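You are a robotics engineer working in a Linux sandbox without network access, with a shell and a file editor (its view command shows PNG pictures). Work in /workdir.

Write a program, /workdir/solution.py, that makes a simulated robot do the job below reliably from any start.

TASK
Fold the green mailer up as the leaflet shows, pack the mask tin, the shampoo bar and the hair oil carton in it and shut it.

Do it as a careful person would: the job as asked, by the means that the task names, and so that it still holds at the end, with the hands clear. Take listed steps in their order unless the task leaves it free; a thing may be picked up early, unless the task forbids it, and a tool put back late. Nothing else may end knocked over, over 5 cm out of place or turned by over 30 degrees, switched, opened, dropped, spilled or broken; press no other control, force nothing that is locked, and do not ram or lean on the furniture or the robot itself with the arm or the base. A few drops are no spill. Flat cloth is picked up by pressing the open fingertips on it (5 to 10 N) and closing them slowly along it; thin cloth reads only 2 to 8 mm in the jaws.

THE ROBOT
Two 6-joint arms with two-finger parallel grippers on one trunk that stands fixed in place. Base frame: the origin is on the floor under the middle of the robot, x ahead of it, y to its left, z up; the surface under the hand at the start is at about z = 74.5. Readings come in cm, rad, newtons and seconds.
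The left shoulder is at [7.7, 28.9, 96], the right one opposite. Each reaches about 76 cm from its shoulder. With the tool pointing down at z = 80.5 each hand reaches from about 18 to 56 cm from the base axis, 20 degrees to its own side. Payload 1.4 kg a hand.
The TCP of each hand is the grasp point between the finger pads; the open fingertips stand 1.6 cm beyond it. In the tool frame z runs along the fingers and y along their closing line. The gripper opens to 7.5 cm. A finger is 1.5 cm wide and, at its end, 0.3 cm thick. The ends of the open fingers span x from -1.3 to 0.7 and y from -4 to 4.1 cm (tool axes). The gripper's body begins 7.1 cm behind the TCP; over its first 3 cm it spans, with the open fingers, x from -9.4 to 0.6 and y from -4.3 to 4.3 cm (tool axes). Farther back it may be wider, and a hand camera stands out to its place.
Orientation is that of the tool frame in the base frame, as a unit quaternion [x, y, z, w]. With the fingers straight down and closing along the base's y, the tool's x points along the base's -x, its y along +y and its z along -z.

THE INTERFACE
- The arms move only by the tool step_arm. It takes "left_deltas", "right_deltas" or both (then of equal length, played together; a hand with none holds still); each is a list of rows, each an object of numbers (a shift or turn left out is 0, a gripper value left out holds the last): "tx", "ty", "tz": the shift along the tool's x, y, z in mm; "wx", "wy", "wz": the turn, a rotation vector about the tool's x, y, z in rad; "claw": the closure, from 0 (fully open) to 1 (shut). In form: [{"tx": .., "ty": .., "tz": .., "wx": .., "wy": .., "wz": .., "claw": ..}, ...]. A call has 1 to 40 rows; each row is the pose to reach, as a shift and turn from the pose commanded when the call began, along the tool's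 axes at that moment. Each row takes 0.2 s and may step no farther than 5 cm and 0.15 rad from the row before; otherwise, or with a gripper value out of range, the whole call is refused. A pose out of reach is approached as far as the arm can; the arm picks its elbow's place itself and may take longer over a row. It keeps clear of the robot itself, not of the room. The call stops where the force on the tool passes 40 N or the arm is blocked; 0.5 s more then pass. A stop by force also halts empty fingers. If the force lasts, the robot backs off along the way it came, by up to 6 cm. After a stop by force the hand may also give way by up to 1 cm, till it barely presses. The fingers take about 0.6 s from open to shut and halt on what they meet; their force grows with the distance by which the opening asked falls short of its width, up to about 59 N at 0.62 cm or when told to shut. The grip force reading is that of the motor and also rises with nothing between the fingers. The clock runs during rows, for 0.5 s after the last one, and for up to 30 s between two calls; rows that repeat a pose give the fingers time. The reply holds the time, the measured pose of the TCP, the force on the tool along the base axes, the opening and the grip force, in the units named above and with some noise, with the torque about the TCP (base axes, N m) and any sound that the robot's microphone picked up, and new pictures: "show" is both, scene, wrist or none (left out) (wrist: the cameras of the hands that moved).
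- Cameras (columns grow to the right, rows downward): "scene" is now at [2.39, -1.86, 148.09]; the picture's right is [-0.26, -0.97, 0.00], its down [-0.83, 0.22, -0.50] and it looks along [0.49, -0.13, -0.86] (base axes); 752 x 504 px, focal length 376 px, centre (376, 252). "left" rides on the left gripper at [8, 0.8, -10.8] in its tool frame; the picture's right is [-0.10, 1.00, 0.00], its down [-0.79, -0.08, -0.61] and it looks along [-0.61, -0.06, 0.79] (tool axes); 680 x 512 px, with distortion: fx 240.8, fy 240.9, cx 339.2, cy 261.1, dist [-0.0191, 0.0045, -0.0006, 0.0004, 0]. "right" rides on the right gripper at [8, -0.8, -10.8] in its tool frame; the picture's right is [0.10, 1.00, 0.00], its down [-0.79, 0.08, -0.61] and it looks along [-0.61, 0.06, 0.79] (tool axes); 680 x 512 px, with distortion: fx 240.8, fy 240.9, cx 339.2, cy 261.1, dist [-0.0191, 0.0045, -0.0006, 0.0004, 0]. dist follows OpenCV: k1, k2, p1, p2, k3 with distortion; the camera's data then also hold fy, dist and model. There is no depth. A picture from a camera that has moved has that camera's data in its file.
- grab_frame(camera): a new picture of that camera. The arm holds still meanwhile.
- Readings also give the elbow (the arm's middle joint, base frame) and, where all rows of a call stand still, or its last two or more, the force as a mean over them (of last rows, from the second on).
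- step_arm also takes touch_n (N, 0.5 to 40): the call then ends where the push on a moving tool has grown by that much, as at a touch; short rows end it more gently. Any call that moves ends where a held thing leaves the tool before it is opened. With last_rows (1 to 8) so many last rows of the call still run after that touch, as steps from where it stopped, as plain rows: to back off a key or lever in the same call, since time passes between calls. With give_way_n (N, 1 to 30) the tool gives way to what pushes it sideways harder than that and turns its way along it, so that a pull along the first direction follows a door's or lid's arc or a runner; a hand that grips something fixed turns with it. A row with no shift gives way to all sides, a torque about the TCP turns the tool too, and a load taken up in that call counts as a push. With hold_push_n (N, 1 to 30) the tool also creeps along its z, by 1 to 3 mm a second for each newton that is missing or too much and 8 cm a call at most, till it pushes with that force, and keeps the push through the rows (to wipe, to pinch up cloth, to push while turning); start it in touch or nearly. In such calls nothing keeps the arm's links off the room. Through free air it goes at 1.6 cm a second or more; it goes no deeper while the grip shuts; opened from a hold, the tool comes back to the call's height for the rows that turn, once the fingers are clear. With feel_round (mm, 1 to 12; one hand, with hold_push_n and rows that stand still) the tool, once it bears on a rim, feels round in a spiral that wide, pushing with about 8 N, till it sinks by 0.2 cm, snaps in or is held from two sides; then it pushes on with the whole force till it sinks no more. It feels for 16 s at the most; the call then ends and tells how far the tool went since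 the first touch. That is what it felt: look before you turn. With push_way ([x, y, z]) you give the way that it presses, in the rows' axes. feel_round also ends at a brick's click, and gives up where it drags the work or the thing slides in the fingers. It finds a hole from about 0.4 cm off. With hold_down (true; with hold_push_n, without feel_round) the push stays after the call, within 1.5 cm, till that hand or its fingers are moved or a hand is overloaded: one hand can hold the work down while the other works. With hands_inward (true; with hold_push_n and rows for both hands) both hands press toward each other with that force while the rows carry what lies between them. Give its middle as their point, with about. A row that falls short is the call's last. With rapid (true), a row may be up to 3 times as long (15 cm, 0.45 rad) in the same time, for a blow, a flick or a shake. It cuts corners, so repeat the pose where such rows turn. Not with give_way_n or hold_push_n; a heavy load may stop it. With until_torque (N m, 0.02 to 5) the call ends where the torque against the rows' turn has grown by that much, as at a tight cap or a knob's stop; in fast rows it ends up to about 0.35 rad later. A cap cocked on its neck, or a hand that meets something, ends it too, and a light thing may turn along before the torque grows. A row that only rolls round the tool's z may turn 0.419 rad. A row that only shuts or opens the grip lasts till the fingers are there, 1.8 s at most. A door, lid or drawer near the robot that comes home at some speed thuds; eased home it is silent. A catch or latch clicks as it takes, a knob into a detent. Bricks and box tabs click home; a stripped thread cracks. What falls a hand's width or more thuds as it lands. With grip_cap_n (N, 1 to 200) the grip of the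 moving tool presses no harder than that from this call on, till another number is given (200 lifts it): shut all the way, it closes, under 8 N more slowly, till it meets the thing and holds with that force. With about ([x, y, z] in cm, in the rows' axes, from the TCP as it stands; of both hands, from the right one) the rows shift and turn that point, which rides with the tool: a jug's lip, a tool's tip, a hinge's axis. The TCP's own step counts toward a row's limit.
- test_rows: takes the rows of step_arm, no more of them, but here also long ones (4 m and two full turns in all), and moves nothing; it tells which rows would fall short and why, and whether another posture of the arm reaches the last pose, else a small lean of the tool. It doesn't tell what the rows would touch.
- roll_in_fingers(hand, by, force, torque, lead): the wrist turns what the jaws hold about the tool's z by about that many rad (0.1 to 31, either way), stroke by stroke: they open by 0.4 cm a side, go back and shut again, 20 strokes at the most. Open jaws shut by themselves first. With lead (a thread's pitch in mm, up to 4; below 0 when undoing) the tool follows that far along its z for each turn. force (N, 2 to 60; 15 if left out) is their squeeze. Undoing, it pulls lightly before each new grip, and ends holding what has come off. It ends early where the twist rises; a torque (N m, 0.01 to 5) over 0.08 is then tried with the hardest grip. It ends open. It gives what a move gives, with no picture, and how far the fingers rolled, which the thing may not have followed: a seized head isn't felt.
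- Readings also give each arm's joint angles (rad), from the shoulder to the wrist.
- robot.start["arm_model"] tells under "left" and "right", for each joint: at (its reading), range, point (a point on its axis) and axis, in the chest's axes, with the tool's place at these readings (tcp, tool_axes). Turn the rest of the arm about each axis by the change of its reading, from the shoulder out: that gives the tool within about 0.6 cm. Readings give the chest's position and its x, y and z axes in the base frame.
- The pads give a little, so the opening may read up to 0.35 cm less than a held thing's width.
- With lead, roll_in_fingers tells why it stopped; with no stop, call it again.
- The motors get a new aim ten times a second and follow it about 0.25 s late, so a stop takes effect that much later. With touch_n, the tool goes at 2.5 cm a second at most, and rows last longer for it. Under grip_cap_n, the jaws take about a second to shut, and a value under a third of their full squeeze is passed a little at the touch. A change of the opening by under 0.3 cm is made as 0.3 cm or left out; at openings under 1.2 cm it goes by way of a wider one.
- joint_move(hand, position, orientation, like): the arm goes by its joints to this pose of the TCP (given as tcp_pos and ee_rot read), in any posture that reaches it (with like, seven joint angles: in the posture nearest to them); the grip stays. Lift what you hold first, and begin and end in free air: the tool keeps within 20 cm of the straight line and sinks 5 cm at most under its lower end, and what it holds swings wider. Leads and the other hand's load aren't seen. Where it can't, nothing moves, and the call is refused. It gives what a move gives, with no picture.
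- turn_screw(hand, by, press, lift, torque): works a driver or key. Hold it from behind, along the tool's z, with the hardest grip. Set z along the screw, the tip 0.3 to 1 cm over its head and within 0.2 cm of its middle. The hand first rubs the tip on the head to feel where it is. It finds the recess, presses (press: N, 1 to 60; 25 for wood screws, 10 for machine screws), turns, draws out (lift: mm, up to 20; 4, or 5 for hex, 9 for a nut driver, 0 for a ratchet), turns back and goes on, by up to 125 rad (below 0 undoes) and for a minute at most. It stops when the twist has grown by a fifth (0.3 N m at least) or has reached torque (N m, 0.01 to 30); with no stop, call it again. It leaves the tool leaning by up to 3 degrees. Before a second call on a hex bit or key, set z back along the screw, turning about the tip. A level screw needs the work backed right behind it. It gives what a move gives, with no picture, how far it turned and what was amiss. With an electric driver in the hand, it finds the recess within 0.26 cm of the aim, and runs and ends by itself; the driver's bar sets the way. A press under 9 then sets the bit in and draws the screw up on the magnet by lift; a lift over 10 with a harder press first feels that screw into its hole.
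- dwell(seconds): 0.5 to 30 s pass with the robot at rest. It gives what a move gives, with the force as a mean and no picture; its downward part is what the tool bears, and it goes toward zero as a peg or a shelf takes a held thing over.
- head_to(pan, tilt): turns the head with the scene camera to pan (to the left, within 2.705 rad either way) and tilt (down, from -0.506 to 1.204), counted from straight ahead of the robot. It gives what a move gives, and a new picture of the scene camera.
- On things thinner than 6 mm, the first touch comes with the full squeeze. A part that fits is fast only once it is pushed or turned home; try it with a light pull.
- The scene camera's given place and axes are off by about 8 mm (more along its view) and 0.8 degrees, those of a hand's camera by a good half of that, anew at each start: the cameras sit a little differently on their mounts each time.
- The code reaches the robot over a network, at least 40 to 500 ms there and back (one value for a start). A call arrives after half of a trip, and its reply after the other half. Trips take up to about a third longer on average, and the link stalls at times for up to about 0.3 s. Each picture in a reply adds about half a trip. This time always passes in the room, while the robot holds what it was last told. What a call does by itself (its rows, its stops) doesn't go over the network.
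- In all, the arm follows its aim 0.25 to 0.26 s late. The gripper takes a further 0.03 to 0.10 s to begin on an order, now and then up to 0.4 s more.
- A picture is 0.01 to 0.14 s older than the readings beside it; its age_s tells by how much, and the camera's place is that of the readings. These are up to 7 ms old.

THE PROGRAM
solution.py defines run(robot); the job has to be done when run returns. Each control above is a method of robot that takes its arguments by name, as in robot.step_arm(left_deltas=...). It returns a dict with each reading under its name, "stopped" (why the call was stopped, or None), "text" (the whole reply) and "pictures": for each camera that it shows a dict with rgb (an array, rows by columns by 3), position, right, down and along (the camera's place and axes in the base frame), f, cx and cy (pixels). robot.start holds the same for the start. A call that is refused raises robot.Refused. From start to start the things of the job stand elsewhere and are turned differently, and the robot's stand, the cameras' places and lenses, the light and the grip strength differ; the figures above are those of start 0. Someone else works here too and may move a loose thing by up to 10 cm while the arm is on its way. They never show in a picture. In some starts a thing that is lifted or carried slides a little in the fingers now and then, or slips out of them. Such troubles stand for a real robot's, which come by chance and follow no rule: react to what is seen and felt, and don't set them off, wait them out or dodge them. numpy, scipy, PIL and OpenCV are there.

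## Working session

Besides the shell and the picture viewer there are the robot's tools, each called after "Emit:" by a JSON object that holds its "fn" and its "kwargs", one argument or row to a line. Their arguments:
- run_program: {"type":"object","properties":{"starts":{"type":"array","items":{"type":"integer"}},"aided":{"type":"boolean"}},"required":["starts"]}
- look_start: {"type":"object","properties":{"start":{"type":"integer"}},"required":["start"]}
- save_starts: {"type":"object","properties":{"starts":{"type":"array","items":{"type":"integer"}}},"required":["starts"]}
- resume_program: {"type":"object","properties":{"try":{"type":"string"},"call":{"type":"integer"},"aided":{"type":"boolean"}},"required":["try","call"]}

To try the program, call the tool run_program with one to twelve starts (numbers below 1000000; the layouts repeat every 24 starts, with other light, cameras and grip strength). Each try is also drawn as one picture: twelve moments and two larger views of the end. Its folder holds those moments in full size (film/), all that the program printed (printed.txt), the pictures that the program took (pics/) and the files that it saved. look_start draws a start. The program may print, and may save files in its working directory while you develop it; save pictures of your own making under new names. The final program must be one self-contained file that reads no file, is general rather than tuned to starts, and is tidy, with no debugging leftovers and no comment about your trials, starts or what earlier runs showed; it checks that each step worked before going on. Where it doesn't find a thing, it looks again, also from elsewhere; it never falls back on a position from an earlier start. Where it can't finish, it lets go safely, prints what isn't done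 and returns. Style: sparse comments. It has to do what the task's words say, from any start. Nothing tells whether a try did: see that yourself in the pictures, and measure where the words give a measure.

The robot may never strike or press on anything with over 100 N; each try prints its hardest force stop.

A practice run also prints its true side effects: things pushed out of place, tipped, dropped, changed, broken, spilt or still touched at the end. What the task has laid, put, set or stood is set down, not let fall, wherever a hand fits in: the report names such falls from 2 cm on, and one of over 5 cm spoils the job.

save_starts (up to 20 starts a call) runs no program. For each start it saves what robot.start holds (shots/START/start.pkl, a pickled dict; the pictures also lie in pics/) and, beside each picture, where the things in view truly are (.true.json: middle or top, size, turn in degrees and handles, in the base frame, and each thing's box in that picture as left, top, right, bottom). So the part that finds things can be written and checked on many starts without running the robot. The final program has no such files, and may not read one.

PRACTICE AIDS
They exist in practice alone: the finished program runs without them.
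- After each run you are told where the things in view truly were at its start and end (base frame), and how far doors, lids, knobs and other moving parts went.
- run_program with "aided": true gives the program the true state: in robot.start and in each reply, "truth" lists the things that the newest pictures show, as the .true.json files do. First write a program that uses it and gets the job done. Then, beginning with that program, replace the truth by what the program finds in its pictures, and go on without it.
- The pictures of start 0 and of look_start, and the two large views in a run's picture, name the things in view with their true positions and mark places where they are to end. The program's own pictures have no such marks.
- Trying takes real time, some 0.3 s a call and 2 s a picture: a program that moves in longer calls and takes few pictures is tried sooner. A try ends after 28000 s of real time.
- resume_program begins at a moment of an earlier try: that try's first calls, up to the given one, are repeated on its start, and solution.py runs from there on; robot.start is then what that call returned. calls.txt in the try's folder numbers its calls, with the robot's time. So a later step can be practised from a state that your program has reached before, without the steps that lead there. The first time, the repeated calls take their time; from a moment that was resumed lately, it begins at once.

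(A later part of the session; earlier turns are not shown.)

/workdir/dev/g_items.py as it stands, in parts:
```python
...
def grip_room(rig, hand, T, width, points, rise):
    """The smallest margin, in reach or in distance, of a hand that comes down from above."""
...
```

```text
truly, at the start (base frame, cm): green mailer middle [54.2, -6.8, 74.6], turned 72.0 degrees; mask tin middle [46.7, -46.4, 75.7], turned 126.0 degrees; green mailer inside top [53.8, -6.7, 74.8], turned 72.0 degrees; shampoo bar middle [56.2, 29.4, 75.5], turned -74.0 degrees; hair oil carton middle [47.8, 19.3, 75.6], turned -76.0 degrees; green mailer left lid wing middle [34.1, -11.7, 74.6], turned to 0.0 degrees (shut 90.0, open 0.0); green mailer left back ear middle [42.2, -15.4, 74.6], turned to 0.0 degrees (shut 90.0, open 0.0); green mailer lid middle [37.7, -1.3, 74.6], turned to -0.0 degrees (shut 90.0, open 0.0); green mailer tuck flap middle [29.8, 1.3, 74.6], turned to -0.0 degrees (shut 90.0, open 0.0); green mailer back wall middle [45.9, -4.0, 74.6], turned to -0.0 degrees (shut 90.0, open 0.0); green mailer left outer wall middle [50.1, -19.1, 74.6], turned to -0.0 degrees (shut 90.0, open 0.0); green mailer left wall top middle [49.0, -22.4, 74.6], turned to 0.0 degrees (shut 90.0, open 0.0); green mailer left inner wall middle [47.9, -25.7, 74.6], turned to 0.0 degrees (shut 90.0, open 0.0); green mailer right lid wing middle [41.1, 9.2, 74.6], turned to 0.0 degrees (shut 90.0, open 0.0); green mailer right back ear middle [49.8, 7.3, 74.6], turned to 0.0 degrees (shut 90.0, open 0.0); green mailer left front ear middle [58.6, -20.9, 74.6], turned to -0.0 degrees (shut 90.0, open 0.0)
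truly, at the end (base frame, cm): green mailer middle [54.2, -6.8, 74.6], turned 72.0 degrees; mask tin middle [46.7, -46.4, 75.7], turned 126.0 degrees; green mailer inside top [53.8, -6.7, 74.8], turned 72.0 degrees; shampoo bar middle [56.2, 29.4, 75.5], turned -74.0 degrees; hair oil carton middle [47.8, 19.3, 75.6], turned -76.0 degrees; green mailer left inner wall middle [47.9, -25.7, 74.6], turned to 0.0 degrees (shut 90.0, open 0.0); green mailer left back ear middle [42.2, -15.4, 74.6], turned to 0.0 degrees (shut 90.0, open 0.0); green mailer left wall top middle [49.0, -22.4, 74.6], turned to 0.0 degrees (shut 90.0, open 0.0); green mailer left lid wing middle [34.1, -11.7, 74.6], turned to 0.0 degrees (shut 90.0, open 0.0); green mailer left outer wall middle [50.1, -19.1, 74.6], turned to -0.0 degrees (shut 90.0, open 0.0); green mailer right lid wing middle [41.1, 9.2, 74.6], turned to 0.0 degrees (shut 90.0, open 0.0); green mailer left front ear middle [58.6, -20.9, 74.6], turned to -0.0 degrees (shut 90.0, open 0.0); green mailer tuck flap middle [29.8, 1.3, 74.6], turned to -0.0 degrees (shut 90.0, open 0.0); green mailer right back ear middle [49.8, 7.3, 74.6], turned to 0.0 degrees (shut 90.0, open 0.0); green mailer lid middle [37.7, -1.3, 74.6], turned to -0.0 degrees (shut 90.0, open 0.0); green mailer back wall middle [45.9, -4.0, 74.6], turned to -0.0 degrees (shut 90.0, open 0.0)
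truly, parts that move: green mailer left lid wing turns from 90 (shut) to 0 (open) degrees: 0 at the start, 0 to 0 on the way, 0 at the end; green mailer left back ear turns from 90 (shut) to 0 (open) degrees: 0 at the start, 0 to 0 on the way, 0 at the end; green mailer lid turns from 90 (shut) to 0 (open) degrees: -0 at the start, -0 to -0 on the way, -0 at the end; green mailer tuck flap turns from 90 (shut) to 0 (open) degrees: -0 at the start, -0 to -0 on the way, -0 at the end; green mailer back wall turns from 90 (shut) to 0 (open) degrees: -0 at the start, -0 to -0 on the way, -0 at the end; green mailer left outer wall turns from 90 (shut) to 0 (open) degrees: -0 at the start, -0 to -0 on the way, -0 at the end; green mailer left wall top turns from 90 (shut) to 0 (open) degrees: 0 at the start, 0 to 0 on the way, 0 at the end; green mailer left inner wall turns from 90 (shut) to 0 (open) degrees: 0 at the start, 0 to 0 on the way, 0 at the end

start 10: the program ran to its end; ended at 1412 s after 611 calls; force stops 0; side effects: none; picture: runs/069_start10/film.png
truly, at the start (base frame, cm): green mailer middle [48.7, 2.7, 74.6], turned -45.0 degrees; mask tin middle [45.8, -24.9, 75.7], turned 92.0 degrees; green mailer inside top [49.0, 3.0, 74.8], turned -45.0 degrees; shampoo bar middle [46.2, 29.9, 75.5], turned 6.0 degrees; hair oil carton middle [37.8, 32.1, 75.6], turned 8.0 degrees; green mailer left inner wall middle [34.7, 16.9, 74.6], turned to 0.0 degrees (shut 90.0, open 0.0); green mailer left wall top middle [37.1, 14.5, 74.6], turned to 0.0 degrees (shut 90.0, open 0.0); green mailer left outer wall middle [39.6, 12.0, 74.6], turned to -0.0 degrees (shut 90.0, open 0.0); green mailer left front ear middle [34.1, 5.2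, 74.6], turned to -0.0 degrees (shut 90.0, open 0.0); green mailer left back ear middle [46.5, 17.4, 74.6], turned to 0.0 degrees (shut 90.0, open 0.0); green mailer front wall middle [42.5, -3.4, 74.6], turned to 0.0 degrees (shut 90.0, open 0.0); green mailer left lid wing middle [53.4, 22.9, 74.6], turned to 0.0 degrees (shut 90.0, open 0.0); green mailer right front ear middle [51.0, -11.9, 74.6], turned to -0.0 degrees (shut 90.0, open 0.0); green mailer back wall middle [55.0, 8.9, 74.6], turned to -0.0 degrees (shut 90.0, open 0.0); green mailer lid middle [61.1, 15.0, 74.6], turned to -0.0 degrees (shut 90.0, open 0.0); green mailer right outer wall middle [57.9, -6.5, 74.6], turned to -0.0 degrees (shut 90.0, open 0.0)
truly, at the end (base frame, cm): green mailer right wall top middle [38.8, -8.9, 81.0], turned to 90.1 degrees (shut 90.0, open 0.0); green mailer left wall top middle [38.7, 10.1, 81.0], turned to 90.1 degrees (shut 90.0, open 0.0); green mailer right outer wall middle [38.8, -9.3, 77.8], turned to 89.6 degrees (shut 90.0, open 0.0); green mailer right lid wing middle [38.9, -8.1, 78.4], turned to 90.6 degrees (shut 90.0, open 0.0); green mailer right inner wall middle [38.8, -8.5, 77.9], turned to 89.3 degrees (shut 90.0, open 0.0); green mailer left outer wall middle [38.7, 10.4, 77.8], turned to 89.6 degrees (shut 90.0, open 0.0); green mailer left lid wing middle [38.8, 9.3, 78.4], turned to 89.3 degrees (shut 90.0, open 0.0); green mailer left inner wall middle [38.7, 9.7, 77.9], turned to 89.3 degrees (shut 90.0, open 0.0); green mailer lid middle [38.8, 0.6, 80.7], turned to 91.3 degrees (shut 90.0, open 0.0); green mailer front wall middle [33.0, 0.6, 77.8], turned to 89.3 degrees (shut 90.0, open 0.0); green mailer back wall middle [44.3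, 0.6, 77.8], turned to 91.1 degrees (shut 90.0, open 0.0)
truly, parts that move: green mailer left inner wall turns from 90 (shut) to 0 (open) degrees: 0 at the start, 0 to 100.2 on the way, 89.3 at the end; green mailer left wall top turns from 90 (shut) to 0 (open) degrees: 0 at the start, 0 to 98 on the way, 90.1 at the end; green mailer left outer wall turns from 90 (shut) to 0 (open) degrees: -0 at the start, -0.2 to 90.4 on the way, 89.6 at the end; green mailer left front ear turns from 90 (shut) to 0 (open) degrees: -0 at the start, -0 to 159.4 on the way, 89.5 at the end; green mailer left back ear turns from 90 (shut) to 0 (open) degrees: 0 at the start, -1.9 to 143.3 on the way, 89.5 at the end; green mailer front wall turns from 90 (shut) to 0 (open) degrees: 0 at the start, -0.1 to 103.5 on the way, 89.3 at the end; green mailer left lid wing turns from 90 (shut) to 0 (open) degrees: 0 at the start, 0 to 155.3 on the way, 89.3 at the end; green mailer right front ear turns from 90 (shut) to 0 (open) degrees: -0 at the start, -0.1 to 156.4 on the way, 89.5 at the end

start 11: the program ran to its end; ended at 100 s after 68 calls; force stops 0; side effects: none; picture: runs/069_start11/film.png
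truly, at the start (base frame, cm): green mailer middle [46.6, -21.2, 74.6], turned -40.0 degrees; mask tin middle [59.0, -44.6, 75.7], turned 49.0 degrees; green mailer inside top [46.9, -20.9, 74.8], turned -40.0 degrees; shampoo bar middle [31.6, 24.3, 75.5], turned 74.0 degrees; hair oil carton middle [60.7, 15.9, 75.6], turned -109.0 degrees; green mailer front wall middle [41.0, -27.9, 74.6], turned to 0.0 degrees (shut 90.0, open 0.0); green mailer left front ear middle [31.9, -20.1, 74.6], turned to -0.0 degrees (shut 90.0, open 0.0); green mailer left inner wall middle [31.4, -8.4, 74.6], turned to 0.0 degrees (shut 90.0, open 0.0); green mailer right front ear middle [50.2, -35.6, 74.6], turned to -0.0 degrees (shut 90.0, open 0.0); green mailer left outer wall middle [36.7, -12.8, 74.6], turned to -0.0 degrees (shut 90.0, open 0.0); green mailer left wall top middle [34.0, -10.6, 74.6], turned to 0.0 degrees (shut 90.0, open 0.0); green mailer left back ear middle [43.0, -6.8, 74.6], turned to 0.0 degrees (shut 90.0, open 0.0); green mailer right outer wall middle [56.6, -29.6, 74.6], turned to -0.0 degrees (shut 90.0, open 0.0); green mailer back wall middle [52.3, -14.5, 74.6], turned to -0.0 degrees (shut 90.0, open 0.0); green mailer left lid wing middle [49.5, -0.7, 74.6], turned to 0.0 degrees (shut 90.0, open 0.0); green mailer right wall top middle [59.2, -31.8, 74.6], turned to 0.0 degrees (shut 90.0, open 0.0)
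truly, at the end (base frame, cm): green mailer middle [46.6, -21.2, 74.6], turned -40.0 degrees; mask tin middle [59.0, -44.6, 75.7], turned 49.0 degrees; green mailer inside top [46.9, -20.9, 74.8], turned -40.0 degrees; shampoo bar middle [31.6, 24.3, 75.5], turned 74.0 degrees; hair oil carton middle [60.7, 15.9, 75.6], turned -109.0 degrees; green mailer front wall middle [41.0, -27.9, 74.6], turned to 0.0 degrees (shut 90.0, open 0.0); green mailer left front ear middle [31.9, -20.1, 74.6], turned to -0.0 degrees (shut 90.0, open 0.0); green mailer right front ear middle [50.2, -35.6, 74.6], turned to -0.0 degrees (shut 90.0, open 0.0); green mailer left outer wall middle [36.7, -12.8, 74.6], turned to -0.0 degrees (shut 90.0, open 0.0); green mailer left wall top middle [34.0, -10.6, 74.6], turned to 0.0 degrees (shut 90.0, open 0.0); green mailer left inner wall middle [31.4, -8.4, 74.6], turned to 0.0 degrees (shut 90.0, open 0.0); green mailer right outer wall middle [56.6, -29.6, 74.6], turned to -0.0 degrees (shut 90.0, open 0.0); green mailer right wall top middle [59.2, -31.8, 74.6], turned to 0.0 degrees (shut 90.0, open 0.0); green mailer back wall middle [52.3, -14.5, 74.6], turned to -0.0 degrees (shut 90.0, open 0.0); green mailer left back ear middle [43.0, -6.8, 74.6], turned to 0.0 degrees (shut 90.0, open 0.0); green mailer right inner wall middle [61.9, -34.0, 74.6], turned to 0.0 degrees (shut 90.0, open 0.0)
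truly, parts that move: green mailer front wall turns from 90 (shut) to 0 (open) degrees: 0 at the start, 0 to 0 on the way, 0 at the end; green mailer left front ear turns from 90 (shut) to 0 (open) degrees: -0 at the start, -0 to -0 on the way, -0 at the end; green mailer left inner wall turns from 90 (shut) to 0 (open) degrees: 0 at the start, 0 to 0 on the way, 0 at the end; green mailer right front ear turns from 90 (shut) to 0 (open) degrees: -0 at the start, -0 to -0 on the way, -0 at the end; green mailer left outer wall turns from 90 (shut) to 0 (open) degrees: -0 at the start, -0 to -0 on the way, -0 at the end; green mailer left wall top turns from 90 (shut) to 0 (open) degrees: 0 at the start, 0 to 0 on the way, 0 at the end; green mailer left back ear turns from 90 (shut) to 0 (open) degrees: 0 at the start, 0 to 0 on the way, 0 at the end; green mailer right outer wall turns from 90 (shut) to 0 (open) degrees: -0 at the start, -0 to -0 on the way, -0 at the end

start 13: the program ran to its end; ended at 1478 s after 617 calls; force stops 1, the hardest at 40 N; side effects: none; picture: runs/069_start13/film.png
truly, at the start (base frame, cm): green mailer middle [38.9, -7.1, 74.6], turned -90.0 degrees; mask tin middle [38.2, -43.1, 75.7], turned 57.0 degrees; green mailer inside top [39.3, -7.1, 74.8], turned -90.0 degrees; shampoo bar middle [55.9, 18.4, 75.5], turned -15.0 degrees; hair oil carton middle [60.5, 10.7, 75.6], turned 95.0 degrees; green mailer right front ear middle [30.2, -19.0, 74.6], turned to -0.0 degrees (shut 90.0, open 0.0); green mailer right outer wall middle [38.8, -20.1, 74.6], turned to -0.0 degrees (shut 90.0, open 0.0); green mailer front wall middle [30.1, -7.0, 74.6], turned to 0.0 degrees (shut 90.0, open 0.0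); green mailer right wall top middle [38.8, -23.6, 74.6], turned to 0.0 degrees (shut 90.0, open 0.0); green mailer right inner wall middle [38.7, -27.0, 74.6], turned to 0.0 degrees (shut 90.0, open 0.0); green mailer right back ear middle [47.5, -19.2, 74.6], turned to 0.0 degrees (shut 90.0, open 0.0); green mailer back wall middle [47.7, -7.2, 74.6], turned to -0.0 degrees (shut 90.0, open 0.0); green mailer left front ear middle [30.4, 5.0, 74.6], turned to -0.0 degrees (shut 90.0, open 0.0); green mailer left outer wall middle [39.0, 5.9, 74.6], turned to -0.0 degrees (shut 90.0, open 0.0); green mailer right lid wing middle [56.3, -18.3, 74.6], turned to 0.0 degrees (shut 90.0, open 0.0); green mailer left wall top middle [39.1, 9.4, 74.6], turned to 0.0 degrees (shut 90.0, open 0.0)
truly, at the end (base frame, cm): green mailer left wall top middle [41.6, 10.2, 81.0], turned to 89.2 degrees (shut 90.0, open 0.0); green mailer right wall top middle [40.6, -8.8, 81.0], turned to 90.0 degrees (shut 90.0, open 0.0); green mailer left outer wall middle [41.6, 10.6, 77.8], turned to 89.6 degrees (shut 90.0, open 0.0); green mailer right outer wall middle [40.5, -9.1, 77.8], turned to 89.6 degrees (shut 90.0, open 0.0); green mailer left lid wing middle [41.6, 9.4, 78.4], turned to 89.1 degrees (shut 90.0, open 0.0); green mailer left inner wall middle [41.6, 9.9, 77.9], turned to 90.1 degrees (shut 90.0, open 0.0); green mailer right lid wing middle [40.7, -7.8, 78.4], turned to 94.7 degrees (shut 90.0, open 0.0); green mailer right inner wall middle [40.6, -8.4, 77.9], turned to 89.3 degrees (shut 90.0, open 0.0); green mailer lid middle [41.1, 0.7, 80.7], turned to 91.2 degrees (shut 90.0, open 0.0); green mailer front wall middle [35.4, 1.0, 77.8], turned to 89.2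 degrees (shut 90.0, open 0.0); green mailer back wall middle [46.6, 0.4, 77.8], turned to 91.2 degrees (shut 90.0, open 0.0)
truly, parts that move: green mailer right front ear turns from 90 (shut) to 0 (open) degrees: -0 at the start, -0 to 157.2 on the way, 89.5 at the end; green mailer right outer wall turns from 90 (shut) to 0 (open) degrees: -0 at the start, -0 to 90.4 on the way, 89.6 at the end; green mailer front wall turns from 90 (shut) to 0 (open) degrees: 0 at the start, 0 to 104 on the way, 89.2 at the end; green mailer right wall top turns from 90 (shut) to 0 (open) degrees: 0 at the start, -0.2 to 98 on the way, 90 at the end; green mailer right inner wall turns from 90 (shut) to 0 (open) degrees: 0 at the start, 0 to 108.1 on the way, 89.3 at the end; green mailer right back ear turns from 90 (shut) to 0 (open) degrees: 0 at the start, -2.6 to 147.2 on the way, 89.5 at the end; green mailer back wall turns from 90 (shut) to 0 (open) degrees: -0 at the start, -0.3 to 135.8 on the way, 91.2 at the end; green mailer left front ear turns from 90 (shut) to 0 (open) degrees: -0 at the start, -0 to 158.9 on the way, 89.5 at the end

start 14: the program ran to its end; ended at 363 s after 183 calls; force stops 1, the hardest at 40 N; side effects: none; picture: runs/069_start14/film.png
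truly, at the start (base frame, cm): green mailer middle [36.2, -9.0, 74.6], turned -83.0 degrees; mask tin middle [54.5, -31.1, 75.7], turned -11.0 degrees; green mailer inside top [36.6, -9.0, 74.8], turned -83.0 degrees; shampoo bar middle [37.8, 22.1, 75.5], turned -149.0 degrees; hair oil carton middle [46.7, 16.9, 75.6], turned 153.0 degrees; green mailer left wall top middle [34.3, 7.3, 74.6], turned to 0.0 degrees (shut 90.0, open 0.0); green mailer left inner wall middle [33.8, 10.7, 74.6], turned to 0.0 degrees (shut 90.0, open 0.0); green mailer left outer wall middle [34.7, 3.9, 74.6], turned to -0.0 degrees (shut 90.0, open 0.0); green mailer front wall middle [27.5, -10.1, 74.6], turned to 0.0 degrees (shut 90.0, open 0.0); green mailer left front ear middle [26.2, 1.9, 74.6], turned to -0.0 degrees (shut 90.0, open 0.0); green mailer right front ear middle [29.0, -22.0, 74.6], turned to -0.0 degrees (shut 90.0, open 0.0); green mailer right outer wall middle [37.7, -21.9, 74.6], turned to -0.0 degrees (shut 90.0, open 0.0); green mailer left back ear middle [43.4, 3.9, 74.6], turned to 0.0 degrees (shut 90.0, open 0.0); green mailer right wall top middle [38.1, -25.4, 74.6], turned to 0.0 degrees (shut 90.0, open 0.0); green mailer back wall middle [44.9, -8.0, 74.6], turned to -0.0 degrees (shut 90.0, open 0.0); green mailer right back ear middle [46.2, -19.9, 74.6], turned to 0.0 degrees (shut 90.0, open 0.0)
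truly, at the end (base frame, cm): green mailer middle [40.2, -7.3, 74.7], turned -28.0 degrees; mask tin middle [48.7, -42.2, 75.7], turned -29.0 degrees; green mailer inside top [40.3, -6.9, 74.8], turned -28.0 degrees; shampoo bar middle [49.9, 43.1, 75.5], turned -75.0 degrees; hair oil carton middle [61.5, 23.5, 75.6], turned 82.0 degrees; green mailer front wall middle [36.0, -15.0, 74.7], turned to 0.1 degrees (shut 90.0, open 0.0); green mailer right front ear middle [46.6, -20.6, 74.7], turned to 0.0 degrees (shut 90.0, open 0.0); green mailer left lid wing middle [38.8, 13.3, 74.7], turned to 0.0 degrees (shut 90.0, open 0.0); green mailer left front ear middle [25.5, -9.2, 74.7], turned to 0.0 degrees (shut 90.0, open 0.0); green mailer right outer wall middle [51.6, -13.5, 74.7], turned to 0.0 degrees (shut 90.0, open 0.0); green mailer left back ear middle [33.7, 6.0, 74.7], turned to 0.1 degrees (shut 90.0, open 0.0); green mailer tuck flap middle [52.4, 15.3, 74.7], turned to 0.1 degrees (shut 90.0, open 0.0); green mailer right wall top middle [54.7, -15.1, 74.7], turned to -0.1 degrees (shut 90.0, open 0.0); green mailer left outer wall middle [28.7, -1.1, 74.7], turned to 0.0 degrees (shut 90.0, open 0.0); green mailer right inner wall middle [57.7, -16.8, 74.7], turned to 0.1 degrees (shut 90.0, open 0.0); green mailer lid middle [48.4, 8.1, 74.7], turned to -0.0 degrees (shut 90.0, open 0.0)
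truly, parts that move: green mailer left wall top turns from 90 (shut) to 0 (open) degrees: 0 at the start, 0 to 0 on the way, 0 at the end; green mailer left inner wall turns from 90 (shut) to 0 (open) degrees: 0 at the start, 0 to 0 on the way, 0 at the end; green mailer left outer wall turns from 90 (shut) to 0 (open) degrees: -0 at the start, -0 to -0 on the way, 0 at the end; green mailer front wall turns from 90 (shut) to 0 (open) degrees: 0 at the start, 0 to 0.1 on the way, 0.1 at the end; green mailer left front ear turns from 90 (shut) to 0 (open) degrees: -0 at the start, -0 to -0 on the way, 0 at the end; green mailer right front ear turns from 90 (shut) to 0 (open) degrees: -0 at the start, -0 to -0 on the way, 0 at the end; green mailer right outer wall turns from 90 (shut) to 0 (open) degrees: -0 at the start, -0.1 to -0 on the way, 0 at the end; green mailer left back ear turns from 90 (shut) to 0 (open) degrees: 0 at the start, 0 to 0.1 on the way, 0.1 at the end

start 17: the program ran to its end; ended at 393 s after 183 calls; force stops 1, the hardest at 40 N; side effects: none; picture: runs/069_start17/film.png
truly, at the start (base frame, cm): green mailer middle [36.0, 4.8, 74.6], turned -114.0 degrees; mask tin middle [34.2, -28.0, 75.7], turned -47.0 degrees; green mailer inside top [36.4, 4.6, 74.8], turned -114.0 degrees; shampoo bar middle [43.5, 33.7, 75.5], turned 55.0 degrees; hair oil carton middle [31.3, 34.4, 75.6], turned -137.0 degrees; green mailer right front ear middle [23.2, -2.8, 74.6], turned to -0.0 degrees (shut 90.0, open 0.0); green mailer right outer wall middle [30.8, -7.2, 74.6], turned to -0.0 degrees (shut 90.0, open 0.0); green mailer right wall top middle [29.4, -10.4, 74.6], turned to 0.0 degrees (shut 90.0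, open 0.0); green mailer left front ear middle [32.8, 19.2, 74.6], turned to -0.0 degrees (shut 90.0, open 0.0); green mailer right inner wall middle [28.0, -13.5, 74.6], turned to 0.0 degrees (shut 90.0, open 0.0); green mailer front wall middle [27.9, 8.3, 74.6], turned to 0.0 degrees (shut 90.0, open 0.0); green mailer left inner wall middle [43.9, 23.0, 74.6], turned to 0.0 degrees (shut 90.0, open 0.0); green mailer left wall top middle [42.6, 19.9, 74.6], turned to 0.0 degrees (shut 90.0, open 0.0); green mailer right back ear middle [39.1, -9.7, 74.6], turned to 0.0 degrees (shut 90.0, open 0.0); green mailer left outer wall middle [41.2, 16.7, 74.6], turned to -0.0 degrees (shut 90.0, open 0.0); green mailer back wall middle [44.1, 1.2, 74.6], turned to -0.0 degrees (shut 90.0, open 0.0)
truly, at the end (base frame, cm): green mailer middle [34.7, -0.1, 74.7], turned -70.0 degrees; mask tin middle [49.8, -42.4, 75.7], turned 25.0 degrees; green mailer inside top [35.1, 0.0, 74.8], turned -70.0 degrees; shampoo bar middle [40.1, 54.8, 75.5], turned 125.0 degrees; hair oil carton middle [49.0, 45.9, 75.6], turned -70.0 degrees; green mailer left inner wall middle [27.9, 18.6, 74.7], turned to 0.0 degrees (shut 90.0, open 0.0); green mailer right inner wall middle [41.5, -18.8, 74.7], turned to 0.1 degrees (shut 90.0, open 0.0); green mailer right front ear middle [30.6, -14.3, 74.7], turned to 0.0 degrees (shut 90.0, open 0.0); green mailer right wall top middle [40.3, -15.6, 74.7], turned to -0.1 degrees (shut 90.0, open 0.0); green mailer left wall top middle [29.1, 15.4, 74.7], turned to 0.0 degrees (shut 90.0, open 0.0); green mailer right outer wall middle [39.1, -12.3, 74.7], turned to 0.0 degrees (shut 90.0, open 0.0); green mailer left back ear middle [38.7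, 14.1, 74.7], turned to 0.1 degrees (shut 90.0, open 0.0); green mailer left outer wall middle [30.3, 12.1, 74.7], turned to -0.0 degrees (shut 90.0, open 0.0); green mailer left lid wing middle [47.4, 16.2, 74.7], turned to 0.0 degrees (shut 90.0, open 0.0); green mailer left front ear middle [22.4, 8.2, 74.7], turned to 0.0 degrees (shut 90.0, open 0.0); green mailer right back ear middle [46.9, -8.4, 74.7], turned to 0.0 degrees (shut 90.0, open 0.0)
truly, parts that move: green mailer right front ear turns from 90 (shut) to 0 (open) degrees: -0 at the start, -0 to -0 on the way, 0 at the end; green mailer right outer wall turns from 90 (shut) to 0 (open) degrees: -0 at the start, -0 to -0 on the way, 0 at the end; green mailer right wall top turns from 90 (shut) to 0 (open) degrees: 0 at the start, -0.1 to 0 on the way, -0.1 at the end; green mailer left front ear turns from 90 (shut) to 0 (open) degrees: -0 at the start, -0 to -0 on the way, 0 at the end; green mailer right inner wall turns from 90 (shut) to 0 (open) degrees: 0 at the start, 0 to 0.1 on the way, 0.1 at the end; green mailer front wall turns from 90 (shut) to 0 (open) degrees: 0 at the start, 0 to 0 on the way, 0 at the end; green mailer left inner wall turns from 90 (shut) to 0 (open) degrees: 0 at the start, 0 to 0 on the way, 0 at the end; green mailer left wall top turns from 90 (shut) to 0 (open) degrees: 0 at the start, 0 to 0 on the way, 0 at the end

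start 18: the program ran to its end; ended at 1381 s after 592 calls; force stops 0; side effects: none; picture: runs/069_start18/film.png
truly, at the start (base frame, cm): green mailer middle [36.6, 0.9, 74.6], turned -93.0 degrees; mask tin middle [44.4, -32.9, 75.7], turned -174.0 degrees; green mailer inside top [37.0, 0.9, 74.8], turned -93.0 degrees; shampoo bar middle [26.7, 30.7, 75.5], turned -121.0 degrees; hair oil carton middle [56.6, 23.7, 75.6], turned 123.0 degrees; green mailer right front ear middle [27.3, -10.6, 74.6], turned to -0.0 degrees (shut 90.0, open 0.0); green mailer right outer wall middle [35.9, -12.1, 74.6], turned to -0.0 degrees (shut 90.0, open 0.0); green mailer right wall top middle [35.7, -15.5, 74.6], turned to 0.0 degrees (shut 90.0, open 0.0); green mailer right inner wall middle [35.6, -19.0, 74.6], turned to 0.0 degrees (shut 90.0, open 0.0); green mailer right back ear middle [44.6, -11.5, 74.6], turned to 0.0 degrees (shut 90.0, open 0.0); green mailer front wall middle [27.8, 1.4, 74.6], turned to 0.0 degrees (shut 90.0, open 0.0); green mailer left front ear middle [28.5, 13.3, 74.6], turned to -0.0 degrees (shut 90.0, open 0.0); green mailer left wall top middle [37.4, 17.4, 74.6], turned to 0.0 degrees (shut 90.0, open 0.0); green mailer left outer wall middle [37.2, 13.9, 74.6], turned to -0.0 degrees (shut 90.0, open 0.0); green mailer left inner wall middle [37.6, 20.8, 74.6], turned to 0.0 degrees (shut 90.0, open 0.0); green mailer back wall middle [45.4, 0.5, 74.6], turned to -0.0 degrees (shut 90.0, open 0.0)
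truly, at the end (base frame, cm): green mailer right wall top middle [39.6, -9.2, 81.0], turned to 89.8 degrees (shut 90.0, open 0.0); green mailer left wall top middle [40.4, 9.8, 80.9], turned to 91.1 degrees (shut 90.0, open 0.0); green mailer right outer wall middle [39.6, -9.5, 77.8], turned to 89.6 degrees (shut 90.0, open 0.0); green mailer left outer wall middle [40.4, 10.2, 77.8], turned to 89.6 degrees (shut 90.0, open 0.0); green mailer left lid wing middle [40.5, 9.0, 78.4], turned to 91.7 degrees (shut 90.0, open 0.0); green mailer right lid wing middle [39.7, -8.2, 78.4], turned to 94.4 degrees (shut 90.0, open 0.0); green mailer right inner wall middle [39.6, -8.8, 77.9], turned to 89.6 degrees (shut 90.0, open 0.0); green mailer left inner wall middle [40.4, 9.5, 77.8], turned to 88.2 degrees (shut 90.0, open 0.0); green mailer lid middle [40.0, 0.3, 80.7], turned to 91.2 degrees (shut 90.0, open 0.0); green mailer front wall middle [34.3, 0.6, 77.8], turned to 89.2 degrees (shut 90.0, open 0.0); green mailer back wall middle [45.6, 0.1, 77.8], turned to 91.2 degrees (shut 90.0, open 0.0)
truly, parts that move: green mailer right front ear turns from 90 (shut) to 0 (open) degrees: -0 at the start, -0 to 158.1 on the way, 89.5 at the end; green mailer right outer wall turns from 90 (shut) to 0 (open) degrees: -0 at the start, -0 to 90.4 on the way, 89.6 at the end; green mailer right wall top turns from 90 (shut) to 0 (open) degrees: 0 at the start, -0.2 to 98 on the way, 89.8 at the end; green mailer right inner wall turns from 90 (shut) to 0 (open) degrees: 0 at the start, 0 to 109.4 on the way, 89.6 at the end; green mailer right back ear turns from 90 (shut) to 0 (open) degrees: 0 at the start, -2.5 to 148.4 on the way, 89.5 at the end; green mailer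 front wall turns from 90 (shut) to 0 (open) degrees: 0 at the start, 0 to 103.5 on the way, 89.2 at the end; green mailer left front ear turns from 90 (shut) to 0 (open) degrees: -0 at the start, -0 to 159.4 on the way, 89.5 at the end; green mailer left wall top turns from 90 (shut) to 0 (open) degrees: 0 at the start, 0 to 98.3 on the way, 91.1 at the end

start 21: the program ran to its end; ended at 1363 s after 585 calls; force stops 0; side effects: none; picture: runs/069_start21/film.png
truly, at the start (base frame, cm): green mailer middle [38.9, 7.0, 74.6], turned -94.0 degrees; mask tin middle [52.3, -25.5, 75.7], turned -134.0 degrees; green mailer inside top [39.3, 7.0, 74.8], turned -94.0 degrees; shampoo bar middle [51.9, 30.2, 75.5], turned 41.0 degrees; hair oil carton middle [57.6, 23.5, 75.6], turned 82.0 degrees; green mailer right front ear middle [29.4, -4.4, 74.6], turned to -0.0 degrees (shut 90.0, open 0.0); green mailer right outer wall middle [38.0, -6.0, 74.6], turned to -0.0 degrees (shut 90.0, open 0.0); green mailer right wall top middle [37.8, -9.5, 74.6], turned to 0.0 degrees (shut 90.0, open 0.0); green mailer right inner wall middle [37.6, -12.9, 74.6], turned to 0.0 degrees (shut 90.0, open 0.0); green mailer front wall middle [30.1, 7.6, 74.6], turned to 0.0 degrees (shut 90.0, open 0.0); green mailer right back ear middle [46.7, -5.5, 74.6], turned to 0.0 degrees (shut 90.0, open 0.0); green mailer back wall middle [47.7, 6.4, 74.6], turned to -0.0 degrees (shut 90.0, open 0.0); green mailer left front ear middle [31.0, 19.5, 74.6], turned to -0.0 degrees (shut 90.0, open 0.0); green mailer left inner wall middle [40.2, 26.9, 74.6], turned to 0.0 degrees (shut 90.0, open 0.0); green mailer right lid wing middle [55.6, -5.2, 74.6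], turned to 0.0 degrees (shut 90.0, open 0.0); green mailer left outer wall middle [39.7, 20.0, 74.6], turned to -0.0 degrees (shut 90.0, open 0.0)
truly, at the end (base frame, cm): green mailer left wall top middle [42.4, 9.5, 80.9], turned to 90.8 degrees (shut 90.0, open 0.0); green mailer right wall top middle [41.1, -9.5, 81.0], turned to 89.6 degrees (shut 90.0, open 0.0); green mailer left outer wall middle [42.4, 9.9, 77.8], turned to 89.6 degrees (shut 90.0, open 0.0); green mailer right outer wall middle [41.1, -9.8, 77.8], turned to 89.6 degrees (shut 90.0, open 0.0); green mailer left lid wing middle [42.4, 8.6, 78.4], turned to 91.7 degrees (shut 90.0, open 0.0); green mailer right lid wing middle [41.2, -8.7, 78.4], turned to 89.8 degrees (shut 90.0, open 0.0); green mailer left inner wall middle [42.3, 9.2, 77.8], turned to 88.5 degrees (shut 90.0, open 0.0); green mailer right inner wall middle [41.1, -9.1, 77.9], turned to 89.8 degrees (shut 90.0, open 0.0); green mailer lid middle [41.7, 0.0, 80.7], turned to 91.2 degrees (shut 90.0, open 0.0); green mailer front wall middle [36.0, 0.4, 77.8], turned to 89.2 degrees (shut 90.0, open 0.0)
truly, parts that move: green mailer right front ear turns from 90 (shut) to 0 (open) degrees: -0 at the start, -0 to 160 on the way, 89.5 at the end; green mailer right outer wall turns from 90 (shut) to 0 (open) degrees: -0 at the start, -0 to 90.4 on the way, 89.6 at the end; green mailer right wall top turns from 90 (shut) to 0 (open) degrees: 0 at the start, -0.2 to 98.1 on the way, 89.6 at the end; green mailer right inner wall turns from 90 (shut) to 0 (open) degrees: 0 at the start, 0 to 107.4 on the way, 89.8 at the end; green mailer front wall turns from 90 (shut) to 0 (open) degrees: 0 at the start, 0 to 102.7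 on the way, 89.2 at the end; green mailer right back ear turns from 90 (shut) to 0 (open) degrees: 0 at the start, -2.4 to 148.7 on the way, 90 at the end; green mailer back wall turns from 90 (shut) to 0 (open) degrees: -0 at the start, -0.2 to 135.7 on the way, 91.2 at the end; green mailer left front ear turns from 90 (shut) to 0 (open) degrees: -0 at the start, -0 to 159.4 on the way, 89.5 at the end

start 22: the program ran to its end; ended at 1359 s after 644 calls; force stops 0; side effects: none; picture: runs/069_start22/film.png
truly, at the start (base frame, cm): green mailer middle [45.8, -5.0, 74.6], turned -76.0 degrees; mask tin middle [59.1, -42.6, 75.7], turned -19.0 degrees; green mailer inside top [46.2, -4.9, 74.8], turned -76.0 degrees; shampoo bar middle [41.6, 26.6, 75.5], turned 74.0 degrees; hair oil carton middle [54.2, 17.8, 75.6], turned -41.0 degrees; green mailer left inner wall middle [40.8, 14.3, 74.6], turned to 0.0 degrees (shut 90.0, open 0.0); green mailer left wall top middle [41.7, 11.0, 74.6], turned to 0.0 degrees (shut 90.0, open 0.0); green mailer left outer wall middle [42.6, 7.6, 74.6], turned to -0.0 degrees (shut 90.0, open 0.0); green mailer front wall middle [37.3, -7.2, 74.6], turned to 0.0 degrees (shut 90.0, open 0.0); green mailer left front ear middle [34.4, 4.5, 74.6], turned to -0.0 degrees (shut 90.0, open 0.0); green mailer right front ear middle [40.4, -18.8, 74.6], turned to -0.0 degrees (shut 90.0, open 0.0); green mailer left back ear middle [51.2, 8.8, 74.6], turned to 0.0 degrees (shut 90.0, open 0.0); green mailer right outer wall middle [49.0, -17.6, 74.6], turned to -0.0 degrees (shut 90.0, open 0.0); green mailer right wall top middle [49.9, -20.9, 74.6], turned to 0.0 degrees (shut 90.0, open 0.0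); green mailer right inner wall middle [50.8, -24.3, 74.6], turned to 0.0 degrees (shut 90.0, open 0.0); green mailer left lid wing middle [60.0, 10.1, 74.6], turned to 0.0 degrees (shut 90.0, open 0.0)
truly, at the end (base frame, cm): green mailer right wall top middle [41.1, -9.5, 80.9], turned to 90.5 degrees (shut 90.0, open 0.0); green mailer left wall top middle [40.6, 9.5, 80.9], turned to 91.5 degrees (shut 90.0, open 0.0); green mailer right outer wall middle [41.1, -9.9, 77.8], turned to 89.6 degrees (shut 90.0, open 0.0); green mailer right lid wing middle [41.2, -8.5, 78.4], turned to 94.4 degrees (shut 90.0, open 0.0); green mailer right inner wall middle [41.1, -9.2, 77.8], turned to 88.9 degrees (shut 90.0, open 0.0); green mailer left outer wall middle [40.6, 9.8, 77.8], turned to 89.6 degrees (shut 90.0, open 0.0); green mailer left lid wing middle [40.7, 8.6, 78.4], turned to 92.9 degrees (shut 90.0, open 0.0); green mailer left inner wall middle [40.6, 9.1, 77.8], turned to 87.9 degrees (shut 90.0, open 0.0); green mailer lid middle [40.9, 0.0, 80.7], turned to 91.2 degrees (shut 90.0, open 0.0); green mailer front wall middle [35.2, -0.2, 77.8], turned to 89.2 degrees (shut 90.0, open 0.0); green mailer back wall middle [46.4, 0.1, 77.8], turned to 91.2 degrees (shut 90.0, open 0.0)
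truly, parts that move: green mailer left inner wall turns from 90 (shut) to 0 (open) degrees: 0 at the start, 0 to 103.5 on the way, 87.9 at the end; green mailer left wall top turns from 90 (shut) to 0 (open) degrees: 0 at the start, 0 to 98.8 on the way, 91.5 at the end; green mailer left outer wall turns from 90 (shut) to 0 (open) degrees: -0 at the start, -0 to 90.4 on the way, 89.6 at the end; green mailer front wall turns from 90 (shut) to 0 (open) degrees: 0 at the start, 0 to 103.1 on the way, 89.2 at the end; green mailer left front ear turns from 90 (shut) to 0 (open) degrees: -0 at the start, -0 to 157.9 on the way, 89.5 at the end; green mailer right front ear turns from 90 (shut) to 0 (open) degrees: -0 at the start, -0 to 158.3 on the way, 89.5 at the end; green mailer left back ear turns from 90 (shut) to 0 (open) degrees: 0 at the start, -3.2 to 144.4 on the way, 89.5 at the end; green mailer right outer wall turns from 90 (shut) to 0 (open) degrees: -0 at the start, -0 to 90.4 on the way, 89.6 at the end
```

```bash
cd /workdir
mkdir -p bak/dev_069 && cp dev/*.py bak/dev_069/
for s in 4 6 7 8 10 11 13 14 17 18 21 22; do echo "== $s"; grep -E "TROUBLE|STOP|LOST|FAIL|POSE ERR|Error|Trouble|EXTRA.*reach|^table" runs/069_start$s/log.txt | cut -c1-170; done; for s in 8 11 14 17; do echo "=== $s"; tail -14 runs/069_start$s/log.txt | cut -c1-170 | grep -v '~~'; done
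```

```text
== 4
table 31.5 80.0 -60.0 69.5
== 6
table 20.5 72.0 -60.0 69.5
STOP 1058.4 stopped in row 22 (left hand): the held thing left the tool; the commanded pose is now the measured one
== 7
table 24.5 73.0 -56.0 69.5
TROUBLE the hair oil carton has been moved
STOP 1216.6 stopped in row 21 (left hand): the held thing left the tool; the commanded pose is now the measured one
== 8
table 29.5 78.0 -59.0 69.5
FAILED 106.2 Traceback (most recent call last):
TypeError: 'NoneType' object is not subscriptable
== 10
table 32.0 81.5 -55.0 69.5
STOP 136.6 stopped in row 2 (left hand): the held thing left the tool; the commanded pose is now the measured one
TROUBLE stopped in row 2 (left hand): the held thing left the tool; the commanded pose is now the measured one
STOP 271.1 stopped in row 2 (right hand): the held thing left the tool; the commanded pose is now the measured one
TROUBLE stopped in row 2 (right hand): the held thing left the tool; the commanded pose is now the measured one
STOP 1200.3 stopped in row 21 (right hand): the held thing left the tool; the commanded pose is now the measured one
STOP 1267.5 stopped in row 21 (left hand): the held thing left the tool; the commanded pose is now the measured one
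== 11
table 26.0 77.5 -66.0 69.5
FAILED 97.1 Traceback (most recent call last):
TypeError: 'NoneType' object is not subscriptable
== 13
table 24.5 73.0 -64.5 69.5
STOP 814.2 stopped in row 6 (right hand): the force on the tool passed its limit at 40 N (the readings are from after the stop); the commanded pose is now the measured on
TROUBLE stopped in row 6 (right hand): the force on the tool passed its limit at 40 N (the readings are from after the stop); the commanded pose is now the measured one
STOP 1270.2 stopped in row 21 (right hand): the held thing left the tool; the commanded pose is now the measured one
== 14
table 24.5 69.0 -65.5 69.5
STOP 270.1 stopped in row 3 (left hand): the force on the tool passed its limit at 40 N (the readings are from after the stop); the commanded pose is now the measured one
TROUBLE stopped in row 3 (left hand): the force on the tool passed its limit at 40 N (the readings are from after the stop); the commanded pose is now the measured one
      obs13 q0.27 [39.7 -6.9] -94 POSE ERR 1.3 FW=24
      obs14 q0.24 [37.5  0. ] -130 POSE ERR 8.5 FW=24/0
LOST the mailer is not as it should be
      obs15 q0.32 [39.3  1. ] -142 POSE ERR 9.2 FW=16/0 RIW=80/0
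LOST the mailer is not as it should be
      obs16 q0.30 [39.3 -6.8] -95 POSE ERR 1.5 FW=20/0 RWT=87/-0 RIW=107/0
LOST the mailer is not as it should be
FAILED 363.0 Traceback (most recent call last):
    raise Trouble('the mailer is not to be seen')
<run_path>.Trouble: the mailer is not to be seen
== 17
table 24.0 72.0 -55.5 69.5
STOP 295.3 stopped in row 37 (left hand): the force on the tool passed its limit at 40 N (the readings are from after the stop); the commanded pose is now the measured on
TROUBLE stopped in row 37 (left hand): the force on the tool passed its limit at 40 N (the readings are from after the stop); the commanded pose is now the measured one
      obs13 q0.32 [37.5  4.9] -180 POSE ERR 7.0 FW=5 RIW=60/0
      obs14 q0.32 [37.8  5. ] 180 POSE ERR 7.2 FW=-0 RWT=80/-0 RIW=110/0
LOST the mailer is not as it should be
      obs15 q0.30 [37.8  4.9] 180 POSE ERR 7.2 FW=3 RWT=0 RIW=58/0
LOST the mailer is not as it should be
      obs16 q0.30 [37.8  4.9] -180 POSE ERR 7.2 FW=-0 RIW=59/0
LOST the mailer is not as it should be
FAILED 392.0 Traceback (most recent call last):
    raise Trouble('the mailer is not to be seen')
<run_path>.Trouble: the mailer is not to be seen
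== 18
table 20.5 68.5 -54.5 69.5
STOP 1170.2 stopped in row 21 (right hand): the held thing left the tool; the commanded pose is now the measured one
== 21
table 25.0 72.5 -54.5 69.5
== 22
table 30.5 80.0 -60.0 69.5
STOP 318.9 stopped in row 9 (right hand): the arm was blocked; the commanded pose is now the measured one
TROUBLE stopped in row 9 (right hand): the arm was blocked; the commanded pose is now the measured one
      obs24 q0.93 [42.2  0.1] -96 POSE ERR 0.3 BW=89 LBE=84/93 LIW=7/-0
TROUBLE the mask tin has been moved
STOP 936.0 stopped in row 5 (right hand): the held thing left the tool; the commanded pose is now the measured one
TROUBLE stopped in row 5 (right hand): the held thing left the tool; the commanded pose is now the measured one
STOP 1225.0 stopped in row 21 (left hand): the held thing left the tool; the commanded pose is now the measured one
=== 8
calibration [53.75 -6.46] 71.8918345971962 0.48 [14, 14]
table 29.5 78.0 -59.0 69.5
FAILED 106.2 Traceback (most recent call last):
  File "solution.py", line 829, in obstacles
    return np.vstack([box.cloud(), self.table.leaflet] + [thing.cloud() for thing in self.things if thing is not but])
  File "solution.py", line 1532, in cloud
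    return apply(self.T if T is None else T, np.r_[rim + 0.8 * EZ, rim + self.size[2] * EZ, rim / 2 + self.size[2] * EZ])
  File "solution.py", line 67, in apply
    return np.asarray(pts, float) @ T[:3, :3].T + T[:3, 3]
                                    ~^^^^^^^^
TypeError: 'NoneType' object is not subscriptable

=== 11
calibration [ 47.83 -22.51] -40.230904422005025 0.47 [14, 14]
table 26.0 77.5 -66.0 69.5
FAILED 97.1 Traceback (most recent call last):
  File "solution.py", line 829, in obstacles
    return np.vstack([box.cloud(), self.table.leaflet] + [thing.cloud() for thing in self.things if thing is not but])
  File "solution.py", line 1532, in cloud
    return apply(self.T if T is None else T, np.r_[rim + 0.8 * EZ, rim + self.size[2] * EZ, rim / 2 + self.size[2] * EZ])
  File "solution.py", line 67, in apply
    return np.asarray(pts, float) @ T[:3, :3].T + T[:3, 3]
                                    ~^^^^^^^^
TypeError: 'NoneType' object is not subscriptable

=== 14
LOST the mailer is not as it should be
      obs16 q0.30 [39.3 -6.8] -95 POSE ERR 1.5 FW=20/0 RWT=87/-0 RIW=107/0
LOST the mailer is not as it should be
FAILED 363.0 Traceback (most recent call last):
  File "solution.py", line 1942, in bring
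    self.until('bring the mailer to its place', lambda: near(self.box.M, place, 1.6, 3.5), move_mailer, place, tries=9)
  File "solution.py", line 1934, in until
    self.look()
  File "solution.py", line 1916, in look
    raise Trouble('the mailer is not to be seen')
<run_path>.Trouble: the mailer is not to be seen

=== 17
LOST the mailer is not as it should be
      obs16 q0.30 [37.8  4.9] -180 POSE ERR 7.2 FW=-0 RIW=59/0
LOST the mailer is not as it should be
FAILED 392.0 Traceback (most recent call last):
  File "solution.py", line 1942, in bring
    self.until('bring the mailer to its place', lambda: near(self.box.M, place, 1.6, 3.5), move_mailer, place, tries=9)
  File "solution.py", line 1934, in until
    self.look()
  File "solution.py", line 1916, in look
    raise Trouble('the mailer is not to be seen')
<run_path>.Trouble: the mailer is not to be seen
```

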